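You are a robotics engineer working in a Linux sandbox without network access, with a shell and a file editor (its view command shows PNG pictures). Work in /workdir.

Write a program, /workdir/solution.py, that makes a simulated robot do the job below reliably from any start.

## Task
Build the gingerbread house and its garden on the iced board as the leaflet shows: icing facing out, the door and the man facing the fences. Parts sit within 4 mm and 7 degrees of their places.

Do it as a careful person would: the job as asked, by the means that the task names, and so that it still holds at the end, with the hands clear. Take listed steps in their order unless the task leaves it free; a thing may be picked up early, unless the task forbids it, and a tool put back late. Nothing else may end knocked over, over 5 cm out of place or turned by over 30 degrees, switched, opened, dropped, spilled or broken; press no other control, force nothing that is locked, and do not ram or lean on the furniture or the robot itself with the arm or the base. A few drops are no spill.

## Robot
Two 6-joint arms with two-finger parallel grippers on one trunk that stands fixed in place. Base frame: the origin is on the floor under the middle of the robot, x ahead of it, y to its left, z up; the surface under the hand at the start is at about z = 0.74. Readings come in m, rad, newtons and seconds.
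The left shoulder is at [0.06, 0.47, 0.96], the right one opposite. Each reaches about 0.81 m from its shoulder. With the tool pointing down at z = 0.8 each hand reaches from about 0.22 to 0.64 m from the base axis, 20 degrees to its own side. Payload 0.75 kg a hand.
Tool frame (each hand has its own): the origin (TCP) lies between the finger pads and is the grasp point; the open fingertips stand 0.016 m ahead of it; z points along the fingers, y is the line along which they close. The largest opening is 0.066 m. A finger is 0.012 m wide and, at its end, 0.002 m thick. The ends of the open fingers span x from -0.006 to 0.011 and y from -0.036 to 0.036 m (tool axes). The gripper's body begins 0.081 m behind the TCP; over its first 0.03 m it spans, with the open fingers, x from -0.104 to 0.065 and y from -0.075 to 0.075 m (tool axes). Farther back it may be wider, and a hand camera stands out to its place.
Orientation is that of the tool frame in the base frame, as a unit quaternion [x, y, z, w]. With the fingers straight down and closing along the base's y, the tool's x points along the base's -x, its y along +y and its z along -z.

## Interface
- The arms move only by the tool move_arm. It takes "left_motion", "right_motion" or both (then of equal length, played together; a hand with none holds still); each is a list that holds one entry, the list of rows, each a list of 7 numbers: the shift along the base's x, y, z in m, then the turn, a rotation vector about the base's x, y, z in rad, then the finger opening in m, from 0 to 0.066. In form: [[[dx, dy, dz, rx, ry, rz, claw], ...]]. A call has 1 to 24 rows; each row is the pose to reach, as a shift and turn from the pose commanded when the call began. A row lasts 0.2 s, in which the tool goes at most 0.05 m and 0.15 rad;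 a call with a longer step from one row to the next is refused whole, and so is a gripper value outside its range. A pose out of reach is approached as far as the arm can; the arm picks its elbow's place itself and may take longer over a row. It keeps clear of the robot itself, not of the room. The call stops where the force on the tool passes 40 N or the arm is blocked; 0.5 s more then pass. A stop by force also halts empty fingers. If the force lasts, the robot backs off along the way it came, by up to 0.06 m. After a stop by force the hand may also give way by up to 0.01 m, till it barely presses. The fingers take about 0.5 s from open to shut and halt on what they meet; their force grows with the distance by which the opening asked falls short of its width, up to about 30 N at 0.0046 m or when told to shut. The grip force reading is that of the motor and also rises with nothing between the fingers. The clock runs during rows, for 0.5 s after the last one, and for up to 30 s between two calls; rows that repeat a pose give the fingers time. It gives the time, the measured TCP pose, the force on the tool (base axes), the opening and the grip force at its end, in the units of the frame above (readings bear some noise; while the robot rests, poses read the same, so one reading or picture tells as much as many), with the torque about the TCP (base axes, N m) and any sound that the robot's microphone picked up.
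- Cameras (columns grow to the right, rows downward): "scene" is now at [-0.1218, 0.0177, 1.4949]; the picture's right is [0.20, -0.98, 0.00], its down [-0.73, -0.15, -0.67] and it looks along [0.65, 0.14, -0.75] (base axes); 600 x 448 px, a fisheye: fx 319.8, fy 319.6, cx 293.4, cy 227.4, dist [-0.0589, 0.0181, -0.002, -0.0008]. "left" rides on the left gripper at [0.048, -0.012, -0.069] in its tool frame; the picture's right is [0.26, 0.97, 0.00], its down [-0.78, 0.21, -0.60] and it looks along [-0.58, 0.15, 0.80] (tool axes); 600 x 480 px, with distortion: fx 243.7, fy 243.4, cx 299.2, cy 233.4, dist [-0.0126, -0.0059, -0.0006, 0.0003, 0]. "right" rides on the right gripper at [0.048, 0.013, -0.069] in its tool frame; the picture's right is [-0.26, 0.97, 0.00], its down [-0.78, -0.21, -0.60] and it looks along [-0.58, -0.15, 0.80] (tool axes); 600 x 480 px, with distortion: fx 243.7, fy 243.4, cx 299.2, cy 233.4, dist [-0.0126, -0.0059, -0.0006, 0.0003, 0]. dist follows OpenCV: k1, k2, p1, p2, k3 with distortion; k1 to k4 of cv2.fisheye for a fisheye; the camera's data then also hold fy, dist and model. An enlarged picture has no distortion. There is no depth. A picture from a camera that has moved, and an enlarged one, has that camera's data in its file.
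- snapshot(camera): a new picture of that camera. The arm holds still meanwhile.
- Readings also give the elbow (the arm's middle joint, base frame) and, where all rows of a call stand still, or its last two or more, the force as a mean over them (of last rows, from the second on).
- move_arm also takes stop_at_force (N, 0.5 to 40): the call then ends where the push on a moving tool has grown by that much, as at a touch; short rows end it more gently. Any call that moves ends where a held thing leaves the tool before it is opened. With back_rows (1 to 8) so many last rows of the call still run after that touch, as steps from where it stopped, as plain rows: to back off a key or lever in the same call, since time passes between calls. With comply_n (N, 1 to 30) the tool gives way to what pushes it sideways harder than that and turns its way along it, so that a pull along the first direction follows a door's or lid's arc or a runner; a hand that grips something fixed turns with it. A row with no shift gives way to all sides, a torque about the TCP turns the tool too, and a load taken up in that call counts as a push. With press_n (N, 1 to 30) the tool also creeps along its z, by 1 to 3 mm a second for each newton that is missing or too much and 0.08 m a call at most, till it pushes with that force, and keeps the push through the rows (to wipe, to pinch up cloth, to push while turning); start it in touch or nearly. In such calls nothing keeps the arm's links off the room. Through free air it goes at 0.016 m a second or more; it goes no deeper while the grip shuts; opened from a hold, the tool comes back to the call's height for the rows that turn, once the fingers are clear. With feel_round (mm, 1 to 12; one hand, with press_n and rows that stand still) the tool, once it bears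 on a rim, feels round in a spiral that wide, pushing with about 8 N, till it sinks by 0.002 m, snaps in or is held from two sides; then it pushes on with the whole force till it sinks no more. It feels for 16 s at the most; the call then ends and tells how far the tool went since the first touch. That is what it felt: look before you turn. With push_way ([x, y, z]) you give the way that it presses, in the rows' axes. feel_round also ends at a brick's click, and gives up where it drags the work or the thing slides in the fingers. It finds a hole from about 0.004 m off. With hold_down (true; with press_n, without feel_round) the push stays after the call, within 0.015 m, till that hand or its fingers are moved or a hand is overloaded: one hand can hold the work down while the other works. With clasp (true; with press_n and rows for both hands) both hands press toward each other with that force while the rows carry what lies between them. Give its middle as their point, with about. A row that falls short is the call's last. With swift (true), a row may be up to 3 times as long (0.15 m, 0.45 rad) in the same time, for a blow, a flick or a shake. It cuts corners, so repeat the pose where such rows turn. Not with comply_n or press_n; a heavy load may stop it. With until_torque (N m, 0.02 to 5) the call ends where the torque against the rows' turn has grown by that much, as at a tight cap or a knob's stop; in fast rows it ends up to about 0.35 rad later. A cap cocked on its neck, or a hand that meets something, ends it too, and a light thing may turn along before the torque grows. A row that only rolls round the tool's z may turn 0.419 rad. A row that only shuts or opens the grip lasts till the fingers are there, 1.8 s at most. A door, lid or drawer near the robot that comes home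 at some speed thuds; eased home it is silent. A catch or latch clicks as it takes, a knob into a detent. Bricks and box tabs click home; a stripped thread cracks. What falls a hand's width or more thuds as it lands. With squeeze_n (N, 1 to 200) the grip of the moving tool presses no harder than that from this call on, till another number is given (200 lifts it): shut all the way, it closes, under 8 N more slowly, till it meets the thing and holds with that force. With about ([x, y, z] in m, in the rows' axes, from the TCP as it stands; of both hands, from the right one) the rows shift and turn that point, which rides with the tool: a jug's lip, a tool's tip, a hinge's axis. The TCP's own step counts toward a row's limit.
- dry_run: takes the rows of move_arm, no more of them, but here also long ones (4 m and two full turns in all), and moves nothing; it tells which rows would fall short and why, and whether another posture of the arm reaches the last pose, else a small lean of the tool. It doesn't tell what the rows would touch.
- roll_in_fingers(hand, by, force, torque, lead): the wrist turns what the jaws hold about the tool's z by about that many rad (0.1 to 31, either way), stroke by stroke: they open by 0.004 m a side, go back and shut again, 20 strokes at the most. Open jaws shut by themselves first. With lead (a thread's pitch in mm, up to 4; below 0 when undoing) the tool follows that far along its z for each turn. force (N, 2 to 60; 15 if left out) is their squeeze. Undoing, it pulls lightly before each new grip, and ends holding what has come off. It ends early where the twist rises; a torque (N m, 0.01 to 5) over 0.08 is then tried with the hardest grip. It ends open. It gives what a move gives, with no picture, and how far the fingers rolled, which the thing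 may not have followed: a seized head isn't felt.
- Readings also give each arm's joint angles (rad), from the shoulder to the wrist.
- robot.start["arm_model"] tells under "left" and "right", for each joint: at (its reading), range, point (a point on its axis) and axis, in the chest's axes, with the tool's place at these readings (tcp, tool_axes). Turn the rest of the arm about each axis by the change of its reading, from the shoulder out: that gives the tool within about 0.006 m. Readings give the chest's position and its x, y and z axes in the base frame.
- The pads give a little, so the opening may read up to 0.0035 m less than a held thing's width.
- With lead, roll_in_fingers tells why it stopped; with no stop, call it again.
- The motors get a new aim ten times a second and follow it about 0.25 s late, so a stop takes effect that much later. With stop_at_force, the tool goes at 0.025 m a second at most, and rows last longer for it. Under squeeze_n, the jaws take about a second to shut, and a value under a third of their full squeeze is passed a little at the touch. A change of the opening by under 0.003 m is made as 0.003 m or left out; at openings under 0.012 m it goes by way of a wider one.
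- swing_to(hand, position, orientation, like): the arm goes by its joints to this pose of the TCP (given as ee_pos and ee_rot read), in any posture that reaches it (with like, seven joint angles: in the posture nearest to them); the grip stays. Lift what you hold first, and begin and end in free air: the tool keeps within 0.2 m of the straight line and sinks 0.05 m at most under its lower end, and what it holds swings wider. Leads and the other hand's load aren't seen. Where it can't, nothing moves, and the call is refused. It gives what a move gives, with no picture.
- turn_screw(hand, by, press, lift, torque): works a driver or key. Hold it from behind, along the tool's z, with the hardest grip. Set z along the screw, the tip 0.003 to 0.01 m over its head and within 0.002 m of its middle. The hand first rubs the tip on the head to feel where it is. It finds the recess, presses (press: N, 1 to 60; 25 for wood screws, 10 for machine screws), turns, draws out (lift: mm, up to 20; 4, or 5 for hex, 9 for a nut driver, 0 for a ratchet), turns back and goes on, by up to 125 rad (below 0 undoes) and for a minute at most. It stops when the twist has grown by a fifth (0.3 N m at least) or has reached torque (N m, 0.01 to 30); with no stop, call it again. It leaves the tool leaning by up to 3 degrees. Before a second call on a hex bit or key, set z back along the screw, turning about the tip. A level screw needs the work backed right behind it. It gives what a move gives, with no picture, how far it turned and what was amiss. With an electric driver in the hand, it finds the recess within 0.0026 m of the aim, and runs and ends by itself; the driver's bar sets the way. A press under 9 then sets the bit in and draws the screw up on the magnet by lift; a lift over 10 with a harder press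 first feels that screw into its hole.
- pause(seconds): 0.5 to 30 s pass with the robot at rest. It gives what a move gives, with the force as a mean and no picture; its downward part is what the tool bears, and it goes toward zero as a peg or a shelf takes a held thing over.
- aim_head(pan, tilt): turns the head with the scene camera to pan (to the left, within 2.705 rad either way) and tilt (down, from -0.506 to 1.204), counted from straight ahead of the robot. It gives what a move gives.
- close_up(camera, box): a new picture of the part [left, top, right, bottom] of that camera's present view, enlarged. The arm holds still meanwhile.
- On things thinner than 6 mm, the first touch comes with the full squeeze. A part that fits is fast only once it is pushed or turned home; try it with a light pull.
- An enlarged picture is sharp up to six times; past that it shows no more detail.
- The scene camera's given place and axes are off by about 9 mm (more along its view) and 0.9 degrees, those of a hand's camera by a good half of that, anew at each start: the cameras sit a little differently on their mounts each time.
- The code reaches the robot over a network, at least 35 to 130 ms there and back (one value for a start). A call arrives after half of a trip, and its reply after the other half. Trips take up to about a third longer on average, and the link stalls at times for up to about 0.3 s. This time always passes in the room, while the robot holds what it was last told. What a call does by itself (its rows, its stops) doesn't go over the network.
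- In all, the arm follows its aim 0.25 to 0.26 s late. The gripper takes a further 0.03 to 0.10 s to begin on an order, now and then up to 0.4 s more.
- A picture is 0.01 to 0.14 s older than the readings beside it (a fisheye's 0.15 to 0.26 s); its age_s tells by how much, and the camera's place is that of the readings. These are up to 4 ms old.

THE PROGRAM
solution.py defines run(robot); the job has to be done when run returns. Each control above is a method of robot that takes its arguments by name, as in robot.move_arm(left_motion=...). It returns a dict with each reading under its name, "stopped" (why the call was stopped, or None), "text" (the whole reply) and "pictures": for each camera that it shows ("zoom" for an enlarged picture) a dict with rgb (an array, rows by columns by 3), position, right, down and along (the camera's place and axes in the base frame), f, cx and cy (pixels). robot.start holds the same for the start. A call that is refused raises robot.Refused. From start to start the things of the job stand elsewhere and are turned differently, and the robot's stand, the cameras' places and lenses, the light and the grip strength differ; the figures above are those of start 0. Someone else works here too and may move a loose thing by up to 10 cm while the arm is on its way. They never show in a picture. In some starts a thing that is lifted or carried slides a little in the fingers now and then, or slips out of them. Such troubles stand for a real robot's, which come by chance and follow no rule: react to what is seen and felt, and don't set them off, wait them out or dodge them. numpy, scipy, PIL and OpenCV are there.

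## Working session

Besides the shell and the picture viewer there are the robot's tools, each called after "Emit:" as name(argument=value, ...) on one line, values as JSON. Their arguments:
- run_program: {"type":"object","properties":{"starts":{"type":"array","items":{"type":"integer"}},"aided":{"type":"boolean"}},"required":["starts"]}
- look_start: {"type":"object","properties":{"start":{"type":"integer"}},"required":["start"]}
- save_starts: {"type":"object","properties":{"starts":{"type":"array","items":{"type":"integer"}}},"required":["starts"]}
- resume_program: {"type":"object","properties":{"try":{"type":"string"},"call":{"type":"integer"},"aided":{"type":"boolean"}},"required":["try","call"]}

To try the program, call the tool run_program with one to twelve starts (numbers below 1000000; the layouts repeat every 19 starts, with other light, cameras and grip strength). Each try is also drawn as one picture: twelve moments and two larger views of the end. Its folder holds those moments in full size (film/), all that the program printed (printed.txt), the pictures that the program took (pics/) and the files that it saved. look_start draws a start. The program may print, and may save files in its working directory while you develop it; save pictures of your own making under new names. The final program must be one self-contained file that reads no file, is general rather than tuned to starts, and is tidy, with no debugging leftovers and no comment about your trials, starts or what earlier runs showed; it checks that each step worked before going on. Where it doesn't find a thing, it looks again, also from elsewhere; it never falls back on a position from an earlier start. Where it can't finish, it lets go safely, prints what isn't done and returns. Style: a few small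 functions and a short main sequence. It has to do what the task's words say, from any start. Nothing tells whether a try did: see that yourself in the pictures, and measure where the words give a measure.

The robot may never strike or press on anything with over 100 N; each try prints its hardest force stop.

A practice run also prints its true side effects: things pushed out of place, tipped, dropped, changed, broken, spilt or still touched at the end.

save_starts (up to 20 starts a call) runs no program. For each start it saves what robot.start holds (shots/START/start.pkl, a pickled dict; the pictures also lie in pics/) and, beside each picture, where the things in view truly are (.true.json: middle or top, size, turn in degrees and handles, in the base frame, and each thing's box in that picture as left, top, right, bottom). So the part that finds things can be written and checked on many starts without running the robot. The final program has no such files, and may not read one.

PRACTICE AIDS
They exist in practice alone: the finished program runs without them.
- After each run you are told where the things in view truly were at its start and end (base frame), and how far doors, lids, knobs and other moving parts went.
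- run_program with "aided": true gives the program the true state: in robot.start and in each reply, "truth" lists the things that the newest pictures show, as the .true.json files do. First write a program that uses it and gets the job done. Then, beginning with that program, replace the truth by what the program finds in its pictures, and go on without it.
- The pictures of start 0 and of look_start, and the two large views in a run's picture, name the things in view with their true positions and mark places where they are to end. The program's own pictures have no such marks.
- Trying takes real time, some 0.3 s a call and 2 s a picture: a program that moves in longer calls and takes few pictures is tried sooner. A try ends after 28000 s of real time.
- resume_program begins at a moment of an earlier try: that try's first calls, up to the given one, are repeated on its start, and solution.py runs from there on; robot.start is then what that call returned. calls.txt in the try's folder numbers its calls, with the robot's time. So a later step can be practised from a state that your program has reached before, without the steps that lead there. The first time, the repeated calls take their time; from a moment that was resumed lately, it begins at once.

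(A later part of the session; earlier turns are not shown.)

```bash
cd /workdir && ls && wc -l src/*.py dev/*.py && cat src/a_geo.py src/b_shapes.py
```

```text
dev
lay.py
lay.txt
mont.py
old
pics
runs
shots
solution.py
src
start0
   230 src/a_geo.py
   276 src/b_shapes.py
   284 src/c_eye.py
   223 src/d_arm.py
   195 src/e_world.py
   203 src/f_plan.py
   393 src/g_skills.py
    70 dev/ana.py
    72 dev/ba.py
    92 dev/base0.py
     6 dev/build.py
    19 dev/devlib.py
    51 dev/e1.py
    54 dev/e2.py
    24 dev/keep.py
     5 dev/lib.py
    76 dev/mock.py
    94 dev/models0.py
    80 dev/p1_geo.py
    91 dev/p2_solid.py
   181 dev/p4_eye.py
    16 dev/rect.py
    24 dev/reg.py
    13 dev/show.py
    30 dev/t1.py
    23 dev/t10.py
    11 dev/t11.py
    38 dev/t12.py
    10 dev/t13.py
    10 dev/t14.py
    21 dev/t15.py
    10 dev/t16.py
    11 dev/t2.py
    24 dev/t3.py
    12 dev/t4.py
     8 dev/t5.py
    53 dev/t6.py
    16 dev/t7.py
    14 dev/t8.py
    14 dev/t9.py
    59 dev/wrap.py
     5 dev/x1.py
     7 dev/x2.py
    26 dev/x3.py
    17 dev/x4.py
  3191 total
"""Builds the gingerbread house and its garden.

Models of the parts are matched to the pictures. A Kalman filter turns the matches into the poses of the parts
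and the errors of the arms and cameras. For each part a planner then picks grips, with a hand-over or a stop on
the way where one arm can't do it all, and each step is checked before the next is planned.
"""
import functools
import itertools
from collections import namedtuple

import cv2
import numpy as np
from scipy.sparse.csgraph import dijkstra
from scipy.spatial import ConvexHull
from scipy.spatial.distance import cdist
from scipy.spatial.transform import Rotation

MM, DEG = 0.001, np.pi / 180
X, Y, Z = np.eye(3)
HERE = np.eye(4)
TABLE = 0.74


class Trouble(Exception):
    """A step didn't go as planned."""


# ---------------------------------------------------------------- poses (4 x 4) and twists (shift, turn)

def norm(v):
    return np.linalg.norm(v, axis=-1)


def unit(v):
    return np.asarray(v, float) / np.maximum(norm(v), 1e-12)[..., None]


def rot(v):
    return cv2.Rodrigues(np.asarray(v, float))[0]


def rotvec(R):
    return Rotation.from_matrix(R).as_rotvec()


def pose(p=(0, 0, 0), R=np.eye(3)):
    T = np.eye(4)
    T[:3, :3], T[:3, 3] = R, p
    return T


def at(x=0, y=0, z=0, yaw=0):
    """A pose given in mm and degrees."""
    return pose(np.array([x, y, z]) * MM, rot(Z * yaw * DEG))


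def turn(axis, angles):
    """The poses that are turned by these angles about the axis 0, 1 or 2."""
    T = np.tile(HERE, (*np.shape(angles), 1, 1))
    i, j = (axis + 1) % 3, (axis + 2) % 3
    T[..., i, i] = T[..., j, j] = np.cos(angles)
    T[..., j, i], T[..., i, j] = np.sin(angles), -np.sin(angles)
    return T


def inv(T):
    return np.linalg.inv(T)


def apply(T, points):
    """Points carried by a pose, or by each of a row of poses."""
    return np.asarray(points) @ T[..., :3, :3].swapaxes(-1, -2) + (T[:3, 3] if T.ndim == 2 else T[:, None, :3, 3])


def axes(z, y):
    """The axes with this z, and with y as near to this y as can be."""
    z = unit(z)
    y = unit(np.asarray(y) - z * np.dot(y, z))
    return np.column_stack([np.cross(y, z), y, z])


def nudge(twist):
    return pose(twist[:3], rot(twist[3:]))


def twist_of(T):
    return np.r_[T[:3, 3], rotvec(T[:3, :3])]


def adjoint(T):
    """Carries a twist from the frame T into the frame that T is given in."""
    R = T[:3, :3]
    return np.block([[R, np.cross(T[:3, 3], R.T).T], [np.zeros((3, 3)), R]])


def spread(mm, degrees, T=HERE):
    """The covariance of a twist that has these standard deviations in the frame T."""
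    root = adjoint(T) * np.r_[np.broadcast_to(mm, 3) * MM, np.broadcast_to(degrees, 3) * DEG]
    return root @ root.T


def step_between(A, B):
    """The shift and the turn, in the base's axes, that lead from one pose to another."""
    return np.r_[B[:3, 3] - A[:3, 3], rotvec(B[:3, :3] @ A[:3, :3].T)]


def blend(A, B, share):
    step = share * step_between(A, B)
    return pose(A[:3, 3] + step[:3], rot(step[3:]) @ A[:3, :3])


# ---------------------------------------------------------------- solids made of coloured convex pieces

class Solid:
    def __init__(self, pieces):
        """pieces: pairs of corner points in mm and a colour."""
        self.hulls, edges, corners = [], [], []
        for points, _ in pieces:
            hull = ConvexHull(np.asarray(points, float) * MM)
            base = sum(map(len, corners))
            corners.append(hull.points)
            self.hulls.append(hull.equations[np.unique(hull.equations.round(6), axis=0, return_index=True)[1]])
            for i, k in itertools.product(range(len(hull.simplices)), range(3)):
                j = hull.neighbors[i, k]
                if i < j and hull.equations[i, :3] @ hull.equations[j, :3] < 0.9999:
                    edges.append((np.delete(hull.simplices[i], k) + base, hull.equations[[i, j]]))
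        self.corners, self.planes = np.vstack(corners), np.vstack(self.hulls)
        self.counts = np.array([len(planes) for planes in self.hulls])
        self.colours = np.array([colour for _, colour in pieces], float)
        self.ends, self.faces = (np.array(v) for v in zip(*edges))
        self.low, self.high = (np.array([f(c, 0) for c in corners]) for f in (np.min, np.max))
        self.centre = (self.low.min(0) + self.high.max(0)) / 2
        self.radius = norm(self.corners - self.centre).max()

    def points(self):
        """Points strewn along the edges."""
        gap = max(4 * MM, self.radius / 14)
        points = np.vstack([np.linspace(a, b, int(norm(b - a) / gap) + 2) for a, b in self.corners[self.ends]])
        points = points[np.argsort(-norm(points - self.centre))]
        return points[np.unique((points / (0.7 * gap)).round(), axis=0, return_index=True)[1]]

    def cast(self, eye, rays):
        """For rays from the eye: how far along them the solid is hit, and the normal and colour there."""
        depth, normal, colour = np.full(len(rays), np.inf), np.zeros(rays.shape), np.zeros(rays.shape)
        near = np.flatnonzero(norm(np.cross(rays, self.centre - eye)) < self.radius * norm(rays))
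        enter, leave = 0, np.inf
        for k in range(3):
            a, b = (np.outer(1 / (rays[near, k] + 1e-12), v[:, k] - eye[k]) for v in (self.low, self.high))
            enter, leave = np.maximum(enter, np.minimum(a, b)), np.minimum(leave, np.maximum(a, b))
        ray, piece = np.nonzero(enter <= leave)
        if not len(ray):
            return depth, normal, colour
        ray, counts = near[ray], self.counts[piece]
        first = np.cumsum(counts) - counts
        index = np.repeat(np.cumsum(self.counts)[piece] - counts - first, counts) + np.arange(counts.sum())
        planes = self.planes[index]
        slope = np.einsum('ij,ij->i', planes[:, :3], np.repeat(rays[ray], counts, 0)) + 1e-12
        t = -(planes[:, :3] @ eye + planes[:, 3]) / slope
        enter = np.maximum.reduceat(np.where(slope < 0, t, -np.inf), first)
        leave = np.minimum.reduceat(np.where(slope > 0, t, np.inf), first)
        face = np.maximum.reduceat(np.where(t == np.repeat(enter, counts), index, 0), first)
        hits = np.flatnonzero((enter < leave) & (enter > 0))
        hits = hits[np.argsort(-enter[hits])]
        depth[ray[hits]], normal[ray[hits]] = enter[hits], self.planes[face[hits], :3]
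        colour[ray[hits]] = self.colours[piece[hits]]
        return depth, normal, colour

    def lines(self, eye):
        """The edges that can show from the eye: outlines of the pieces, and creases that face it."""
        facing = self.faces[:, :, :3] @ eye + self.faces[:, :, 3] > 0
        crease = np.einsum('ij,ij->i', self.faces[:, 0, :3], self.faces[:, 1, :3]) < 0.85
        return self.ends[(facing[:, 0] != facing[:, 1]) | (facing[:, 0] & crease)]

    def distance(self, points, within):
        """A lower bound of each point's distance from the solid, worked out up to `within`."""
        def inside(p, low, high):
            return np.flatnonzero(functools.reduce(np.logical_and, (
                np.abs(p[:, k] - (low[k] + high[k]) / 2) < (high[k] - low[k]) / 2 + within for k in range(3))))

        result = np.full(len(points), float(within))
        near = inside(points, self.low.min(0), self.high.max(0))
        points = points[near]
        for planes, low, high in zip(self.hulls, self.low, self.high) if len(near) else ():
            close = inside(points, low, high)
            if len(close):
                boxed = norm(points[close] - points[close].clip(low, high))
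                sided = (planes[:, :3] @ points[close].T + planes[:, 3:]).max(0)
                result[near[close]] = np.minimum(result[near[close]], np.where(boxed > 0, np.maximum(boxed, sided), sided))
        return result


def clearance(solid, poses, others, within, room=None):
    """How near a solid comes to the others (solid, pose) at each of its poses, or the lesser `room` known."""
    room = np.full(len(poses), float(within)) if room is None else room.copy()
    for other, T in others:
        local = inv(T) @ poses
        reach = solid.radius + within
        near = np.flatnonzero((other.distance(apply(local, [solid.centre])[:, 0], reach) < reach) & (room > 0))
        for batch in np.array_split(near, len(near) // 100 + 1) if len(near) else ():
            for a, b, between in (solid, other, local[batch]), (other, solid, inv(local[batch])):
                gaps = b.distance(apply(between, a.points).reshape(-1, 3), within)
                room[batch] = np.minimum(room[batch], gaps.reshape(len(batch), -1).min(1))
    return room


def box(x0, x1, y0, y1, z0, z1):
    return np.array(list(itertools.product((x0, x1), (y0, y1), (z0, z1))), float)


def slab(outline, y0=-4, y1=4):
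    """A convex outline (x, z), drawn out along y."""
    return np.array([(x, y, z) for x, z in outline for y in (y0, y1)], float)


def arc(x, y, r, start=0, end=360, n=16):
    return [(x + r * np.cos(a), y + r * np.sin(a)) for a in np.linspace(start, end, n + 1) * DEG]


def lathe(x, y, profile, n=20):
    """A convex profile (radius, z), turned about the upright through x, y."""
    return np.array([(*p, z) for r, z in profile for p in arc(x, y, r, n=n)[1:]])


def both_sides(outline):
    return [(side * x, z) for x, z in outline for side in (1, -1)]


def mirrored(points):
    return [np.asarray(points, float) * (side, 1, 1) for side in (1, -1)]


# ---------------------------------------------------------------- the kit (mm; x to the right, y to the back, z up)

WALL, CLOTH, PLATE, ICING = (170, 165, 155), (88, 113, 136), (200, 203, 205), (236, 228, 214)
BISCUIT, WOOD, WAFER, COCOA = (178, 104, 55), (205, 165, 108), (200, 170, 100), (80, 45, 25)
RED, YELLOW, GREEN, BLUE = (180, 36, 42), (215, 168, 30), (45, 130, 48), (45, 95, 180)
PINK, PAPER, DARK, BLACK = (238, 175, 190), (205, 203, 197), (45, 32, 30), (42, 42, 42)
SPINS = turn(2, np.arange(0, 360, 15) * DEG)
LYING = turn(0, np.array([-90, 90]) * DEG)

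# Where a part can be gripped: the point between the pads, the line along which they close, the width there,
# how far the fingertips reach past the point, and how much worse this grip is than the best.
Pinch = namedtuple('Pinch', 'point axis width depth cost')


class Kind:
    """body: its pieces; icing: pieces that only show; turns: the turns that leave it the same;
    rests: how it can lie; steady: it always stands level on the table."""

    def __init__(self, name, body, icing=(), pinches=(), turns=HERE[None], rests=LYING, steady=False):
        self.name, self.pinches, self.turns, self.steady = name, pinches, turns, steady
        self.core, self.look = Solid(body), Solid([*body, *icing])
        self.round = len(turns) >= len(SPINS)
        self.rests = [pose([*-apply(T, self.core.centre)[:2], -apply(T, self.core.corners)[:, 2].min()]) @ T
                      for T in (HERE[None] if steady else rests)]


def socket(x, y, half_x, base, colour, floor, half_y=4, wall=5.5, height=12.4):
    """A slot: four walls that are chamfered inside at the top, and its floor."""
    profile = (0.5, 0), (0.5, height - 2.4), (3, height), (0.5 + wall, height), (0.5 + wall, 0)
    corners = (1, 1), (1, -1), (-1, -1), (-1, 1), (1, 1)
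    walls = [[(x + i * (half_x + out), y + j * (half_y + out), base + z) for out, z in profile for i, j in pair]
             for pair in itertools.pairwise(corners)]
    bottom = box(x - half_x - 0.5, x + half_x + 0.5, y - half_y - 0.5, y + half_y + 0.5, base - 1, base + 0.5)
    return [(points, colour) for points in walls] + [(bottom, floor)]


def sweet(x, y, z, r, colour):
    return lathe(x, y, [(0.8 * r, z), (r, z + 0.2 * r), (0.75 * r, z + 0.42 * r), (0.3 * r, z + 0.56 * r)], 12), colour


def stud(x, z, r, colour):
    """A sweet on a part's front."""
    return sweet(x, z, 4.1, r, colour)[0][:, [0, 2, 1]] * (1, -1, 1), colour


def piping(path, r=1.3, colour=ICING):
    """A line of icing on a part's front."""
    section = (1, 0), (1, 0.5), (0.45, 1.1), (-0.45, 1.1), (-1, 0.5), (-1, 0)
    lines = [(a, b, unit(b - a)[::-1] * (r, -r)) for a, b in itertools.pairwise(np.array(path, float))]
    return [([(p[0] + s * n[0], -4 - h * r, p[1] + s * n[1]) for p in (a, b) for s, h in section], colour)
            for a, b, n in lines]


def by_faces(middle, points):
    """Pinches across a flat part's faces; they are the better, the nearer they lie over its middle."""
    return [Pinch((side * x, 0, z), Y, 8, 7, 0.02 * x + 0.01 * abs(z - middle))
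            for x, z in points for side in ((1, -1) if x else (1,))]


def by_edges(x, z, axis, width, cost):
    return [Pinch((x, 0, z), axis, width, depth, cost + extra) for depth, extra in ((7, 0), (2, 1))]


def iced_board():
    def bevelled(x, y0, y1, z0, z1, bevel):
        return np.vstack([box(-x, x, y0, y1, z0, z1 - bevel), box(bevel - x, x - bevel, y0 + bevel, y1 - bevel, z0, z1)])

    body = [(bevelled(149.8, -111.8, 111.8, 0, 11.8, 1.2), PLATE), (bevelled(46.5, -6.5, 76.5, 11.8, 26.6, 2.5), ICING)]
    body += socket(0, 35, 55, 12, ICING, DARK, 50, 7, 14.5) + socket(0, -58, 14, 12, ICING, DARK)
    for side in 1, -1:
        body += socket(side * 115, 60, 9, 12, ICING, DARK) + socket(side * 50, -94, 28, 12, ICING, DARK)
        body += [(lathe(side * 112, -40, [(13.6, 11.8), (7.9, 30.7)]), GREEN)]
    icing = [(s * ribbon + (0, 0, 5.2), RED) for s in (1, -1) for ribbon in (box(149.9, 150.7, -108, 108, -4, 4), box(-146, 146, 111.9, 112.7, -4, 4))]
    icing += [sweet(x, y, 11.8, 4.1, colour) for x, y, colour in
              ((-6, -78, RED), (5, -86, GREEN), (-5, -95, YELLOW), (5, -104, BLUE), (4, -40, PINK))]
    return Kind('iced board', body, icing, steady=True)


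def stand(name, half_x, half_y, slots, more=()):
    sockets = [piece for kind, x, y in slots for piece in socket(x, y, half_width(kind), 10, WOOD, (110, 80, 50))]
    return Kind(name, [(box(-half_x, half_x, -half_y, half_y, 0, 10), WOOD), *sockets, *more], steady=True)


def half_width(kind):
    """Half the width of a flat part's foot."""
    return kind.core.corners[kind.core.corners[:, 2] < MM, 0].max() / MM


def gable(name, icing):
    down, out = unit([1, -1]), unit([1, 1])
    foot = np.array([0, APEX]) + PEG * down
    peg = slab([foot + s * w * down + h * out for w, h in ((6.4, -1), (6.4, 8), (4.8, 11.7)) for s in (1, -1)])
    body = [slab([*both_sides([(55, 0), (55, APEX - 55)]), (0, APEX)]), *mirrored(peg)]
    border = piping([(-50.3, 18.2), (-50.3, 64.4), (0, 113.7), (50.3, 64.4), (50.3, 18.2)])
    pinches = by_faces(75, [(0, 104), (0, 78), (26, 78), (42, 54), (42, 28), (0, 12), (30, 12)])
    pinches += [pinch for s in (1, -1) for pinch in by_edges(s * (foot[0] + 3.5), foot[1] + 3.5, unit([s, 0, -1]), 13, 7)]
    return Kind(name, [(points, BISCUIT) for points in body], border + icing, pinches)


def door_gable():
    icing = [(slab([(15.2, 17.6), *arc(0, 48.5, 15.2, 0, 180, 8), (-15.2, 17.6)], -4.6, -3.9), RED)]
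    icing += piping([(16.2, 18.2), *arc(0, 48.5, 16.2, 0, 180, 8), (-16.2, 18.2)]) + piping(arc(0, 86.8, 8, n=10), 1.8, GREEN)
    icing += [stud(x, 29 + 14.1 * k, 3.9, colour) for x in (33, -33) for k, colour in enumerate((YELLOW, GREEN, PINK))]
    return gable('door gable', icing)


def window_gable():
    icing = piping(arc(0, 58.6, 18)) + piping([(-18, 58.6), (18, 58.6)], 1.1) + piping([(0, 40.6), (0, 76.6)], 1.1)
    return gable('window gable', icing + [stud(0, 58.6, 3.6, YELLOW)] + [stud(x, 27, 3.9, BLUE) for x in (-30, -10, 10, 30)])


def side_wall():
    icing = [(box(x - 11, x + 11, -4.3, -3.9, 23, 47), YELLOW) for x in (-19, 19)]
    for x, k in itertools.product((-19, 19), (-1, 0, 1)):
        icing += piping([(x - 11, 35 + 12 * k), (x + 11, 35 + 12 * k)], 1) + piping([(x + 11 * k, 23), (x + 11 * k, 47)], 1)
    pinches = by_faces(45, [(0, 50), (0, 34), (10, 56), (21, 56), (31, 55), (31, 28), (0, 12)]) + by_edges(0, 31.5, Z, 63, 5)
    return Kind('side wall', [(box(-41, 41, -4, 4, 0, 63), BISCUIT)], icing, pinches)


def tree():
    tiers = [(23.9, 18), (11.2, 40.3)], [(18.6, 40.3), (7.5, 60.7)], [(12.7, 60.7), (0.8, 85)]
    body = [(slab(both_sides(outline)), BISCUIT) for outline in ([(9, 0), (9, 18)], *tiers)]
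    icing = [(slab(both_sides([(max(x - 1.1, 0.1), min(z, 83)) for x, z in tier]), -4.4, 4.4), GREEN) for tier in tiers]
    icing += [stud(x, z, 2.3, colour) for x, z, colour in ((-1, 65, RED), (5, 46, PINK), (-7, 29, YELLOW), (11, 24, RED))]
    return Kind('tree', body, icing, by_faces(48, [(0, 64), (0, 47), (0, 28), (10, 25), (0, 10)]) + by_edges(0, 9, X, 18, 3))


def man():
    outlines = (both_sides([(14, 0), (14, 8.5), (11, 35)]), arc(0, 58.3, 10.7)[1:],
                both_sides([(21.8, 35), (23, 44.7), (11, 46.8), (4, 48.8)]))
    icing = [stud(0, 24.8 + 8.1 * k, 2.5, colour) for k, colour in enumerate((RED, GREEN, RED))]
    icing += [stud(x, 60.6, 1.6, ICING) for x in (-4, 4)] + piping(arc(0, 57.3, 5.5, 205, 335, 3), 1)
    pinches = by_faces(45, [(0, 58), (0, 41), (14, 40), (0, 16)])
    pinches += by_edges(0, 58.3, X, 21, 0.8) + by_edges(0, 41, X, 46, 1.2) + by_edges(0, 24, X, 24, 2)
    return Kind('man', [(slab(outline), BISCUIT) for outline in outlines], icing, pinches)


def fence():
    body = [box(-28, 28, -4, 4, 0, 30.2), *(slab([(x - 7, 30.2), (x + 7, 30.2), (x, 42)]) for x in (-21, -7, 7, 21))]
    icing = [(box(-26.4, 26.4, -4.2, 4.2, z - 1.9, z + 1.9), COCOA) for z in (19.4, 28.7)]
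    pinches = by_faces(25, [(0, 25), (7, 27), (19, 26), (0, 10)]) + by_edges(0, 21, X, 56, 2)
    return Kind('fence', [(points, WAFER) for points in body], icing, pinches, SPINS[::12])


def roof():
    plate = mirrored(box(7.8, 47.5, -66, 66, 0, 8)) + [box(-7.8, 7.8, *y, 0, 8) for y in ((-66, -51), (-41, 41), (51, 66))]
    body = [(points, BISCUIT) for points in plate] + [(lathe(0, 0, [(10.9, 8), (10.9, 25.5), (9, 27.5)]), PINK)]
    icing = [sweet(s * 31, s * (2.5 - k) * 20.6, 8, 3.5, (YELLOW, GREEN, RED)[k % 3]) for s in (1, -1) for k in range(6)]
    pinches = [Pinch((0, 0, 20), T[:3, 0], 22, 7, 0) for T in SPINS[:12]]
    pinches += [Pinch((x, y, 4), Z, 8, 6, 4) for x, y in ((36, 0), (24, 57), (-24, 57))]
    rests = [HERE, *(turn(1, np.array([150, 210]) * DEG)), *(turn(0, np.array([160]) * DEG))]
    return Kind('roof', body, icing, pinches, SPINS[::12], rests)


def lollipop(name, colour):
    head = lathe(0, 0, [(r, 63.4 + z) for r, z in arc(0, 0, 11.4, -80, 80, 8)], 16)
    body = [(head, colour), (lathe(0, 0, [(12.3, 61.2), (12.3, 65.6)], 16), colour),
            (lathe(0, 0, [(1.1, 0), (2.2, 1.8), (2.2, 63)], 12), ICING)]
    pinches = [Pinch((0, 0, 63.4), X, 24, 6, 0), Pinch((0, 0, 38), X, 4.4, 4, 2.5), Pinch((0, 0, 22), X, 4.4, 4, 3)]
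    pinches += [Pinch((0, 0, 63.4), unit([1, 0, slant]), 23, 6, 1.5) for slant in (0.7, -0.7)]
    return Kind(name, body, (), pinches, SPINS, turn(0, np.array([81, 91, 102, 118, 139]) * DEG))


def candy_stick():
    pinches = [Pinch((0, 0, z), X, 13, 3.5, 0.03 * z) for z in (0, 22, 45)]
    body = [(lathe(0, 0, [(6.5, -63), (6.5, 63)]), (215, 208, 200))]
    return Kind('candy stick', body, (), pinches, np.vstack([SPINS, SPINS @ turn(0, np.pi)]), LYING[:1])


def candy_rest():
    blocks = [p for y in (-45, 45) for p in mirrored(slab([(0, 0), (16, 0), (16, 13), (6.6, 13), (0, 10)], y - 4, y + 4))]
    return Kind('candy rest', [(points, WOOD) for points in (box(-16, 16, -51.4, 51.4, 0, 4), *blocks)], steady=True)


def leaflet():
    sheet = apply(turn(0, -LEAN * DEG), box(-210, 210, 0, 2, 0, 303))
    return Kind('leaflet', [(sheet, PAPER)], steady=True)


APEX, PEG, LEAN = 120.8, 48, 29
DOOR, WINDOW, SIDE, TREE, MAN, FENCE = door_gable(), window_gable(), side_wall(), tree(), man(), fence()
ROOF, CANDY, RED_LOLLY, YELLOW_LOLLY = roof(), candy_stick(), lollipop('red lollipop', RED), lollipop('yellow lollipop', YELLOW)
WALL_SLOTS = (SIDE, 0, -105), (SIDE, 0, -35), (DOOR, 0, 35), (WINDOW, 0, 105)
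TRIM_SLOTS = (FENCE, -42, -85), (FENCE, 42, -85), (MAN, 0, 0), (TREE, -42, 85), (TREE, 42, 85)
HOLDERS = [(lathe(x, 0, [(8.9, 10), (8.9, 26.4)]), WOOD) for x in (-64, 64)]
BOARD, LEAFLET = iced_board(), leaflet()

# The things that hold parts at first, with their parts.
STANDS = {
    stand('wall stand', 66, 125, WALL_SLOTS): [(kind, at(x, y, 10.5)) for kind, x, y in WALL_SLOTS],
    stand('trimmings stand', 88, 110, TRIM_SLOTS, HOLDERS): [(kind, at(x, y, 10.5)) for kind, x, y in TRIM_SLOTS],
    candy_rest(): [(CANDY, at(z=18.5) @ LYING[0])],
}
LOOSE = ROOF, ROOF, RED_LOLLY, YELLOW_LOLLY

# A part's place on the board, and the way into it: the poses through which it comes, from the one in which it is
# let go back to the first. lean is how it is held there, and cost what that costs.
Place = namedtuple('Place', 'kind local way lean cost', defaults=(HERE, 0))


def straight(kind, local, depth, way=Z):
    """A place that a part enters by a straight way, `depth` mm of it in touch."""
    return Place(kind, local, np.array([at(*way * height) @ local for height in (0, depth + 3, depth + 28)]))


def slot(kind, x, y, yaw=0):
    return straight(kind, at(x, y, 12.5, yaw), 14)


def between_gables(side):
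    """A wall comes in from the side, askew. Its leading end is brought against one gable; then the other end fits."""
    local = at(side * 51, 35, 12.5, side * 90)
    return Place(SIDE, local, local @ [HERE, at(z=18), at(2.5, 0, 34), at(2.5, -8, 35, 8), at(-4, -8, 35, 8), at(-4, -25, 43, 8)])


def on_pegs(side):
    local = at(0, 35, 12.5 + APEX) @ turn(1, side * 45 * DEG) @ at(side * PEG)
    return straight(ROOF, local, 12, local[:3, 2])


def in_gumdrop(kind, side):
    return straight(kind, at(side * 112, -40, 13), 18)


def leanings(place):
    """The ways to fill a place. A wall that the hand can't reach upright is set into its groove leaning outward
    or inward; the opened fingers then push it upright, and it slides home."""
    yield place
    for angle in {SIDE: (6, 11, 16), DOOR: (4, -4), WINDOW: (4, -4)}.get(place.kind, ()):
        rise, tilt = 0.62 * abs(angle), turn(0, angle * DEG)
        way = np.array([place.way[0] @ at(z=rise), *place.way[1:]]) @ tilt
        yield place._replace(way=way, lean=at(z=56 + rise) @ tilt @ at(z=-56), cost=1 + abs(angle) / 6)


STEPS = [
    [slot(WINDOW, 0, 81, 180), slot(DOOR, 0, -11)],
    [between_gables(-1), between_gables(1)],
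    [on_pegs(1), on_pegs(-1)],
    [straight(CANDY, at(0, 35, 12.5 + APEX + 8) @ LYING[0], 6)],
    [slot(TREE, -115, 60), slot(TREE, 115, 60), in_gumdrop(RED_LOLLY, -1), in_gumdrop(YELLOW_LOLLY, 1)],
    [slot(MAN, 0, -58), slot(FENCE, -50, -94), slot(FENCE, 50, -94)],
]
YARD = straight(ROOF, at(0, -81, 24.4, 90), 5)  # a roof can lie on the empty front sockets


# ---------------------------------------------------------------- the robot's shape (mm)

TIP = 16.4


def finger_middle(z):
    """The tool's x of the fingers' middle line at the tool's z."""
    return 3.2 + 0.083 * (z - TIP)


@functools.cache
def fingers(gap):
    stations = ((TIP, 5, 5, -0.1, 1.4), (-33.5, 19.5, 18.7, 5.1, 24), (-48, 23, 23, 6.2, 27), (-60, 23, 23, 7.9, 27))
    rings = [[(finger_middle(z) + s * w, gap / 2 + y, z) for w, y in ((w0, y0), (w1, y1)) for s in (1, -1)]
             for z, w0, w1, y0, y1 in stations]
    return Solid([(np.vstack(part) * (1, side, 1), BLACK) for part in (rings[:2], rings[1:]) for side in (1, -1)])


def palm(side):
    pieces = (box(-22, 22, -76, 76, -104, -75), box(-20, 20, -45, 45, -76, -60), box(-40, 24, -45, 45, -140, -104),
              box(-118, -40, -24, 24, -142, -93), box(-38, 38, -42, 42, -215, -140))
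    camera = box(20, 66, -12 * side - 10, -12 * side + 10, -104, -72)
    return Solid([(points, BLACK) for points in pieces]), Solid([(camera, BLACK)])


FOREARM = Solid([(box(-38, 38, -44, 44, -30, 310), BLACK)])
UPPER_ARM = Solid([(np.vstack([box(-40, 40, -50, 50, 0, 300), box(40, 95, -50, 50, 260, 335)]), BLACK)])
TRUNK = Solid([(points, BLACK) for points in (box(-200, 180, -620, 620, 700, 835), box(-200, 195, -620, 620, 700, 800),
                                              *(lathe(60, y, [(100, 835), (65, 1000)], 8) for y in (-470, 470)))])
```

```bash
cd /workdir && cat src/g_skills.py
```

```text
# ---------------------------------------------------------------- getting to know the table and the arms

def peer_at(world, spot):
    """Brings the camera of an empty hand over a spot; returns that camera, or None."""
    for distance, arm in itertools.product((0.24, 0.32), sorted(world.arms, key=lambda arm: norm(arm.shoulder[:3, 3] - spot))):
        views = viewpoints(world, arm, spot, distance, 0.04) if arm.load is None else ()
        if len(views):
            park(world, world.other(arm))
            arm.claw = WIDE
            travel(world, arm, views[0])
            return arm.camera


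def search_by_hand(world, thing, spots):
    """Seeks a thing around these spots with the hands' cameras."""
    return any(seek(world, world.picture(camera, spot[None], 0.25), thing) for spot in spots if (camera := peer_at(world, spot)))


def still_there(world, thing):
    """Checks from the head, else from close by, that a thing is about where it was. What is hidden counts as there."""
    if look(world, world.scene, thing)[0]:
        return True
    camera = peer_at(world, middle_of(thing))
    if camera is None or look(world, camera, thing)[0] is not False:
        return True
    support = thing.parent
    return bool(support) and try_poses(world, world.picture(camera, corners(thing), 0.03), thing, [thing.local],
                                       lambda part, local: lay(part, support, local, 4))


def find(world, thing):
    """Looks for a thing where it was, then all over the table, then from elsewhere. A loose part is also looked at
    from above, since one view leaves its height and tilt open."""
    last, fixed = middle_of(thing), thing.kind.steady or thing.parent in (world.board, *world.stands)
    park(world, *world.arms)
    if fixed and thing.parent:
        find(world, thing.parent)
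    if thing.known and fixed and still_there(world, thing):
        return
    park(world, *world.arms)
    seen = thing.known and not fixed and look(world, world.scene, thing)[0] or seek(world, overview(world), thing, 4)
    if seen and not thing.kind.steady:
        T = thing.T
        if not search_by_hand(world, thing, [middle_of(thing)]):
            put_loose(thing, T)
            seen = look(world, world.scene, thing)[0]
    spots = table_spots(world.table, 0.24)
    if not (seen or search_by_hand(world, thing, [last, *spots[np.argsort(norm(spots - last))]])):
        raise Trouble(f'can\'t find the {thing.kind.name}')


def calibrate(world, arm):
    """Finds how an arm's camera is mounted and how its joints read, from its fingers and the board."""
    arm.claw, tried, good, mount = WIDE, [], 0, 0
    while good < 4 or mount < 2:
        views = viewpoints(world, arm, world.board.T[:3, 3], 0.27 if good else 0.35, 0.04 if good else 0.07)
        if len(tried) == 10 or not len(views):
            raise Trouble(f'the {arm.name} camera doesn\'t make out the board')
        novelty = norm(views[:, None] - tried).min(1) if tried else -np.arange(len(views))
        tried.append(views[np.argmax(novelty if good or not tried else novelty > 0.7)])
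        travel(world, arm, tried[-1])
        if mount < 2:
            mount += bool(measure(world, world.picture(arm.camera, apply(arm.hand.T, fingers(WIDE).corners)), arm.hand))
        if look(world, arm.camera, world.board)[0]:
            good += 1
        else:
            find(world, world.board)
    park(world, arm)


def survey(world):
    """Seeks all things from the head, and once more those that were missed."""
    wide = overview(world)
    for tries in 3, 5:
        for thing in world.leaflet, world.board, *world.stands, *world.loose:
            if not thing.known:
                seek(world, wide, thing, tries)


def get_ready(world):
    park(world, *sorted(world.arms, key=lambda arm: -arm.side * arm.T[1, 3]))
    world.robot.aim_head(pan=0.0, tilt=0.87)
    world.scene.put(None, camera_pose(world.robot.snapshot(camera='scene')['pictures']['scene']), spread((8, 8, 12), 0.9))
    survey(world)
    for thing in world.board, world.leaflet, *world.stands[:2]:
        if not thing.known:
            find(world, thing)
    for arm in world.arms:
        calibrate(world, arm)
    overview(world)


# ---------------------------------------------------------------- handling a part

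def sight(world, arm, part):
    """Measures a part and what bears it with a hand's camera, else with the head's."""
    for camera in arm.camera, world.scene:
        seen = look(world, camera, *filter(None, (part.parent, part)))
        if seen[-1]:
            return
        if seen[0] and part.parent in world.stands and part.kind is not CANDY:
            return
    raise Trouble(f'the {part.kind.name} isn\'t where it should be')


def holds(arm, width):
    return max(0.6, width - 4.5) < arm.gap < width + 3


def in_hand(arm, local, doubt=1):
    """Notes how the load lies in the hand. It can slide and turn between the pads."""
    pivot = inv(local) @ pads(arm.pinch)
    arm.load.put(arm.hand, local, spread((doubt, 0.4, doubt), (1.2, 2 * doubt, 1.2), pivot), spread((3, 0.5, 3), (2.5, 6, 2.5), pivot))


def take(world, arm, part, G, grip):
    """Grips a part so that the hand lies at G on it. Tells whether it did, or found that this grip won't do."""
    grips = grips_of(part.kind)
    pinch, arm.claw, planned = grips.pinches[grip], grips.gaps[grip], part.T @ G
    travel(world, arm, arm.solve(planned @ BACK))
    if abs(arm.gap - arm.claw) > 3:
        arm.grip(arm.claw)
    for back, within in (-25, (3, 2, 6, 3)), (0, (1.5, 1.2, 2.5, 2)):
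        sight(world, arm, part)
        change = step_between(planned, part.T @ G)
        if norm(change[:3]) > 4 * MM or norm(change[3:]) > 5 * DEG:
            if not np.isfinite(grip_costs(world, part, way_out(world, part), arm, G[None], [arm.claw])[0, 0]):
                arm.glide(planned @ BACK, 12)
                return False
        arm.settle(part.T @ G @ at(z=back), part.T @ G, within)
    arm.grip(0)
    if not holds(arm, pinch.width):
        raise Trouble(f'the fingers missed the {part.kind.name}')
    arm.load, arm.pinch = part, pinch
    in_hand(arm, inv(G))
    return True


def let_go(arm, last=None):
    """Opens the hand, moves it to a last pose at the part, and draws it back."""
    arm.grip(opening(arm.pinch))
    arm.load = None
    if last is not None:
        arm.glide(last, 3, True)
    arm.glide(arm.hand.T @ at(z=-20), 6)
    arm.glide(arm.hand.T @ at(z=-40), 14)


def check_load(world, arm, *more, around=()):
    """Measures these things and how the load lies in the hand, with both cameras. Tells of each whether it was seen."""
    if not holds(arm, arm.pinch.width):
        raise Trouble(f'the {arm.load.kind.name} has left the hand')
    return np.array([look(world, camera, *more, arm.load, around=around) for camera in (world.scene, arm.camera)], bool).any(0)


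def examine(world, arm):
    """Shows the load to the head's camera to find how it lies in the hand, however far it has turned."""
    part, local, pivot = arm.load, arm.load.local, pads(arm.pinch)
    spot = np.array([0.36, 0.14 * arm.side, 1.0])
    facing = pose(spot, axes(X, (world.scene.T[:3, 3] - spot) * (1 if local[1, 1] < 0 else -1))) @ turn(0, -40 * DEG)
    q = arm.solve(np.array([facing @ turn(0, a) @ turn(2, b) @ turn(1, np.arange(0, 360, 20) * DEG)
                            for a in np.array([0, 25, -25]) * DEG for b in np.array([0, 30, -30]) * DEG]).reshape(-1, 4, 4))
    q = q[strain(q) < 2]
    q = q[room_of(arm, q, arm.gap, world.obstacles(part), 0.04, part) > 0.03]
    for goal in q[np.argsort(strain(q) + 0.3 * np.abs(q - arm.q) @ LEVERS)][:9:4]:
        travel(world, arm, goal)
        if check_load(world, arm)[0]:
            return
        turned = pivot @ turn(1, np.arange(-90, 91, 15) * DEG) @ inv(pivot) @ local
        if try_poses(world, world.picture(world.scene, corners(part), 0.06), part, turned, lambda _, T: in_hand(arm, T, 6)):
            return
        in_hand(arm, local)


def pick_up(world, arm, part, G, grip):
    park(world, world.other(arm))
    if take(world, arm, part, G, grip):
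        for T in way_out(world, part)[1:]:
            arm.glide(T @ G, 6, True)
        check_load(world, arm)


def hand_over(world, giver, part, q, G, grip):
    travel(world, giver, q)
    if not check_load(world, giver)[0]:
        examine(world, giver)
        travel(world, giver, q)
    if take(world, world.other(giver), part, G, grip):
        let_go(giver)
        park(world, giver)
        check_load(world, world.other(giver))


def insert(world, arm, place, S):
    """Brings the load from the start of a place's way to its end. Where that fails, it goes back the way it came."""
    def hand(T):
        return footing(world, place) @ T @ S @ inv(part.local)

    def measure_all():
        look(world, arm.camera, world.board, *bearers(world, place), part, around=[apply(frame, part.kind.core.corners)])

    part, (end, entry) = arm.load, place.way[:2]
    frame = footing(world, place) @ pose(end[:3, 3], axes(entry[:3, 3] - end[:3, 3], Y))
    try:
        for k in range(len(place.way) - 2, 0, -1):
            if k in (1, len(place.way) - 2):
                arm.settle(hand(place.way[k]), frame, (3, 3, 5, 3))
                measure_all()
                arm.settle(hand(place.way[k]), frame, (1.3, 0.5 if part.kind is ROOF else 1.3, 3, 1.5), 4)
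            else:
                arm.glide(hand(place.way[k]), 3, True)
        for share in 0.35, -0.1:
            arm.glide(hand(blend(end, entry, share)), 3, True)
            measure_all()
            error = twist_of(inv(frame) @ part.T @ inv(footing(world, place) @ blend(end, entry, max(share, 0)) @ S) @ frame)
            if error[2] > 4.5 * MM or norm(error[3:]) > 4 * DEG or not holds(arm, arm.pinch.width):
                raise Trouble(f'the {part.kind.name} doesn\'t go in')
    except Trouble:
        for T in place.way[k:]:
            arm.glide(hand(T), 5, True)
        raise


def put_down(world, arm, part, place, S):
    """Brings a part into a place, and lets go."""
    def hover():
        travel(world, arm, arm.solve(footing(world, place) @ place.way[-1] @ S @ inv(part.local)))
        around = [apply(world.board.T @ place.local, part.kind.core.corners)]
        return check_load(world, arm, world.board, *bearers(world, place), around=around)

    park(world, world.other(arm))
    seen = hover()
    if not seen[0]:
        find(world, world.board)
    if not seen[-1]:
        examine(world, arm)
    if not np.isfinite(held_costs(world, arm, [place])[0, np.abs(part.kind.turns - S).sum((1, 2)).argmin()]):
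        return
    if not (seen[0] and seen[-1]):
        hover()
    insert(world, arm, place, S)
    seat = footing(world, place) @ place.local
    last = None if place.lean is HERE else seat @ place.lean @ S @ inv(part.local)
    lay(part, world.board, inv(world.board.T) @ seat @ S, 0.7)
    let_go(arm, last)
    sight(world, arm, part)


# ---------------------------------------------------------------- choosing what to do next

def misfit(world, part, place):
    """How far a part is from a place, where 1 is the most that will do."""
    if not part.known or part.kind is not place.kind or world.holder(part):
        return np.inf
    return offset(world, part, place)


def offset(world, part, place):
    offsets = inv(world.board.T @ place.local @ part.kind.turns) @ part.T
    shift = norm(apply(offsets, [part.kind.core.centre])[:, 0] - part.kind.core.centre)
    cosine = offsets[:, 2, 2] if part.kind.round else (np.trace(offsets, axis1=1, axis2=2) - 2) / 2
    return np.maximum(shift / (3.3 * MM), np.arccos(cosine.clip(-1, 1)) / (6 * DEG)).min()


def way_out(world, part):
    """The poses through which a part is lifted from where it lies."""
    for place in itertools.chain(*STEPS):
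        if place.kind is part.kind and offset(world, part, place) < 3:
            return world.board.T @ place.way @ inv(world.board.T @ place.local) @ part.T
    return straight(part.kind, part.T, 14).way


def held_costs(world, arm, places):
    """What it costs to put the load down as it is held, at each of these places (rows) in each of its turns."""
    grip = inv(arm.load.local)[None], [opening(arm.pinch)]
    return np.array([grip_costs(world, arm.load, footing(world, place) @ place.way, arm, *grip)[:, 0] + place.cost for place in places])


def plan_pick(world, part, value):
    grips = grips_of(part.kind)
    costs = np.array([grip_costs(world, part, way_out(world, part), arm, grips.poses, grips.gaps) for arm in world.arms])
    total = costs + value[:, None]
    if np.isfinite(total.min()):
        arm, turned, grip = np.unravel_index(total.argmin(), total.shape)
        return pick_up, world.arms[arm], part, part.kind.turns[turned] @ grips.poses[grip], grip


def plan_put(world, arm, places, limit):
    costs = held_costs(world, arm, places)
    where, turned = np.unravel_index(costs.argmin(), costs.shape)
    return (put_down, arm, arm.load, places[where], arm.load.kind.turns[turned]) if costs.min() < limit else None


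def plan_carry(world, arm, places, value):
    part, grips, limit = arm.load, grips_of(arm.load.kind), held_costs(world, arm, places).min()
    handed = value[world.arms.index(world.other(arm))] + swap_costs(part.kind.turns @ inv(part.local), grips.poses).min(0)
    for grip in np.argsort(handed)[:25]:
        if handed[grip] < limit and (found := meeting(world, part, arm, grip)):
            return hand_over, arm, part, *found, grip
    return plan_put(world, arm, places, np.inf)


def plan(world, part, place):
    """The next step (a function and its arguments) that brings a part nearer to its place."""
    arm, goals, stops = world.holder(part), list(leanings(place)), []
    if arm and (step := plan_put(world, arm, goals, 2 * HAND_OVER)):
        return step
    for more in free_places(world, part):
        value, stops = costs_to_go(world, part, goals, stops + more)
        if step := plan_carry(world, arm, goals + stops, value) if arm else plan_pick(world, part, value):
            return step
    raise Trouble(f'no grip gets the {part.kind.name} to its place')


def recover(world):
    """After a step that went wrong: draws the empty hands back."""
    for arm in world.arms:
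        if arm.load and not holds(arm, arm.pinch.width):
            put_loose(arm.load, arm.load.T)
            arm.load.known, arm.load = False, None
        if arm.load is None and np.abs(arm.q - arm.home).max() > 0.1:
            arm.grip(max(arm.claw, min(WIDE, arm.gap + 12), 20))
            park(world, arm)


def fill(world, place):
    """Brings a part that isn't in a place of its own to this one."""
    def spare(part):
        return part.kind is place.kind and all(misfit(world, part, other) > 1 for other in itertools.chain(*STEPS))

    if any(misfit(world, part, place) <= 1 for part in world.things):
        return
    part = min(filter(spare, world.things), key=lambda part: norm(part.T[:3, 3] - (world.board.T @ place.local)[:3, 3]))
    doubtful = part.parent is None or not part.parent.known
    for _ in range(16):
        try:
            if doubtful:
                recover(world)
                doubtful = not world.holder(part) and find(world, part)
            if misfit(world, part, place) <= 1:
                return
            step, *arguments = plan(world, part, place)
            step(world, *arguments)
        except (Trouble, world.robot.Refused) as error:
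            print(error)
            doubtful = True
    raise Trouble(f'the {part.kind.name} doesn\'t get to its place')


def open_places(world):
    return [place for place in itertools.chain(*STEPS) if all(misfit(world, part, place) > 1 for part in world.things)]


def inspect(world):
    """Checks from the head that all parts on the board are still as they were put."""
    find(world, world.board)
    for part in world.carried_by(world.board):
        if look(world, world.scene, part)[0] is False:
            find(world, part)


def clear_hands(world):
    """Lays down what a hand still holds, and draws both back."""
    for arm in world.arms:
        if arm.load and (step := plan_put(world, arm, list(itertools.chain(*free_places(world, arm.load))), np.inf)):
            put_down(world, *step[1:])
    park(world, *world.arms)


def run(robot):
    world = World(robot)
    for job in build, clear_hands:
        try:
            job(world)
        except (Trouble, robot.Refused) as error:
            print('Stopped:', error)
    missing = [place.kind.name for place in open_places(world)]
    print('Not done: ' + ', '.join(missing) if missing else 'All parts are in their places.')


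def build(world):
    get_ready(world)
    for done in range(1, len(STEPS) + 1):
        for _ in range(3):
            for place in itertools.chain(*STEPS[:done]):
                fill(world, place)
            inspect(world)
            if not any(place is other for place in itertools.chain(*STEPS[:done]) for other in open_places(world)):
                break
        else:
            raise Trouble('parts don\'t stay in their places')
```

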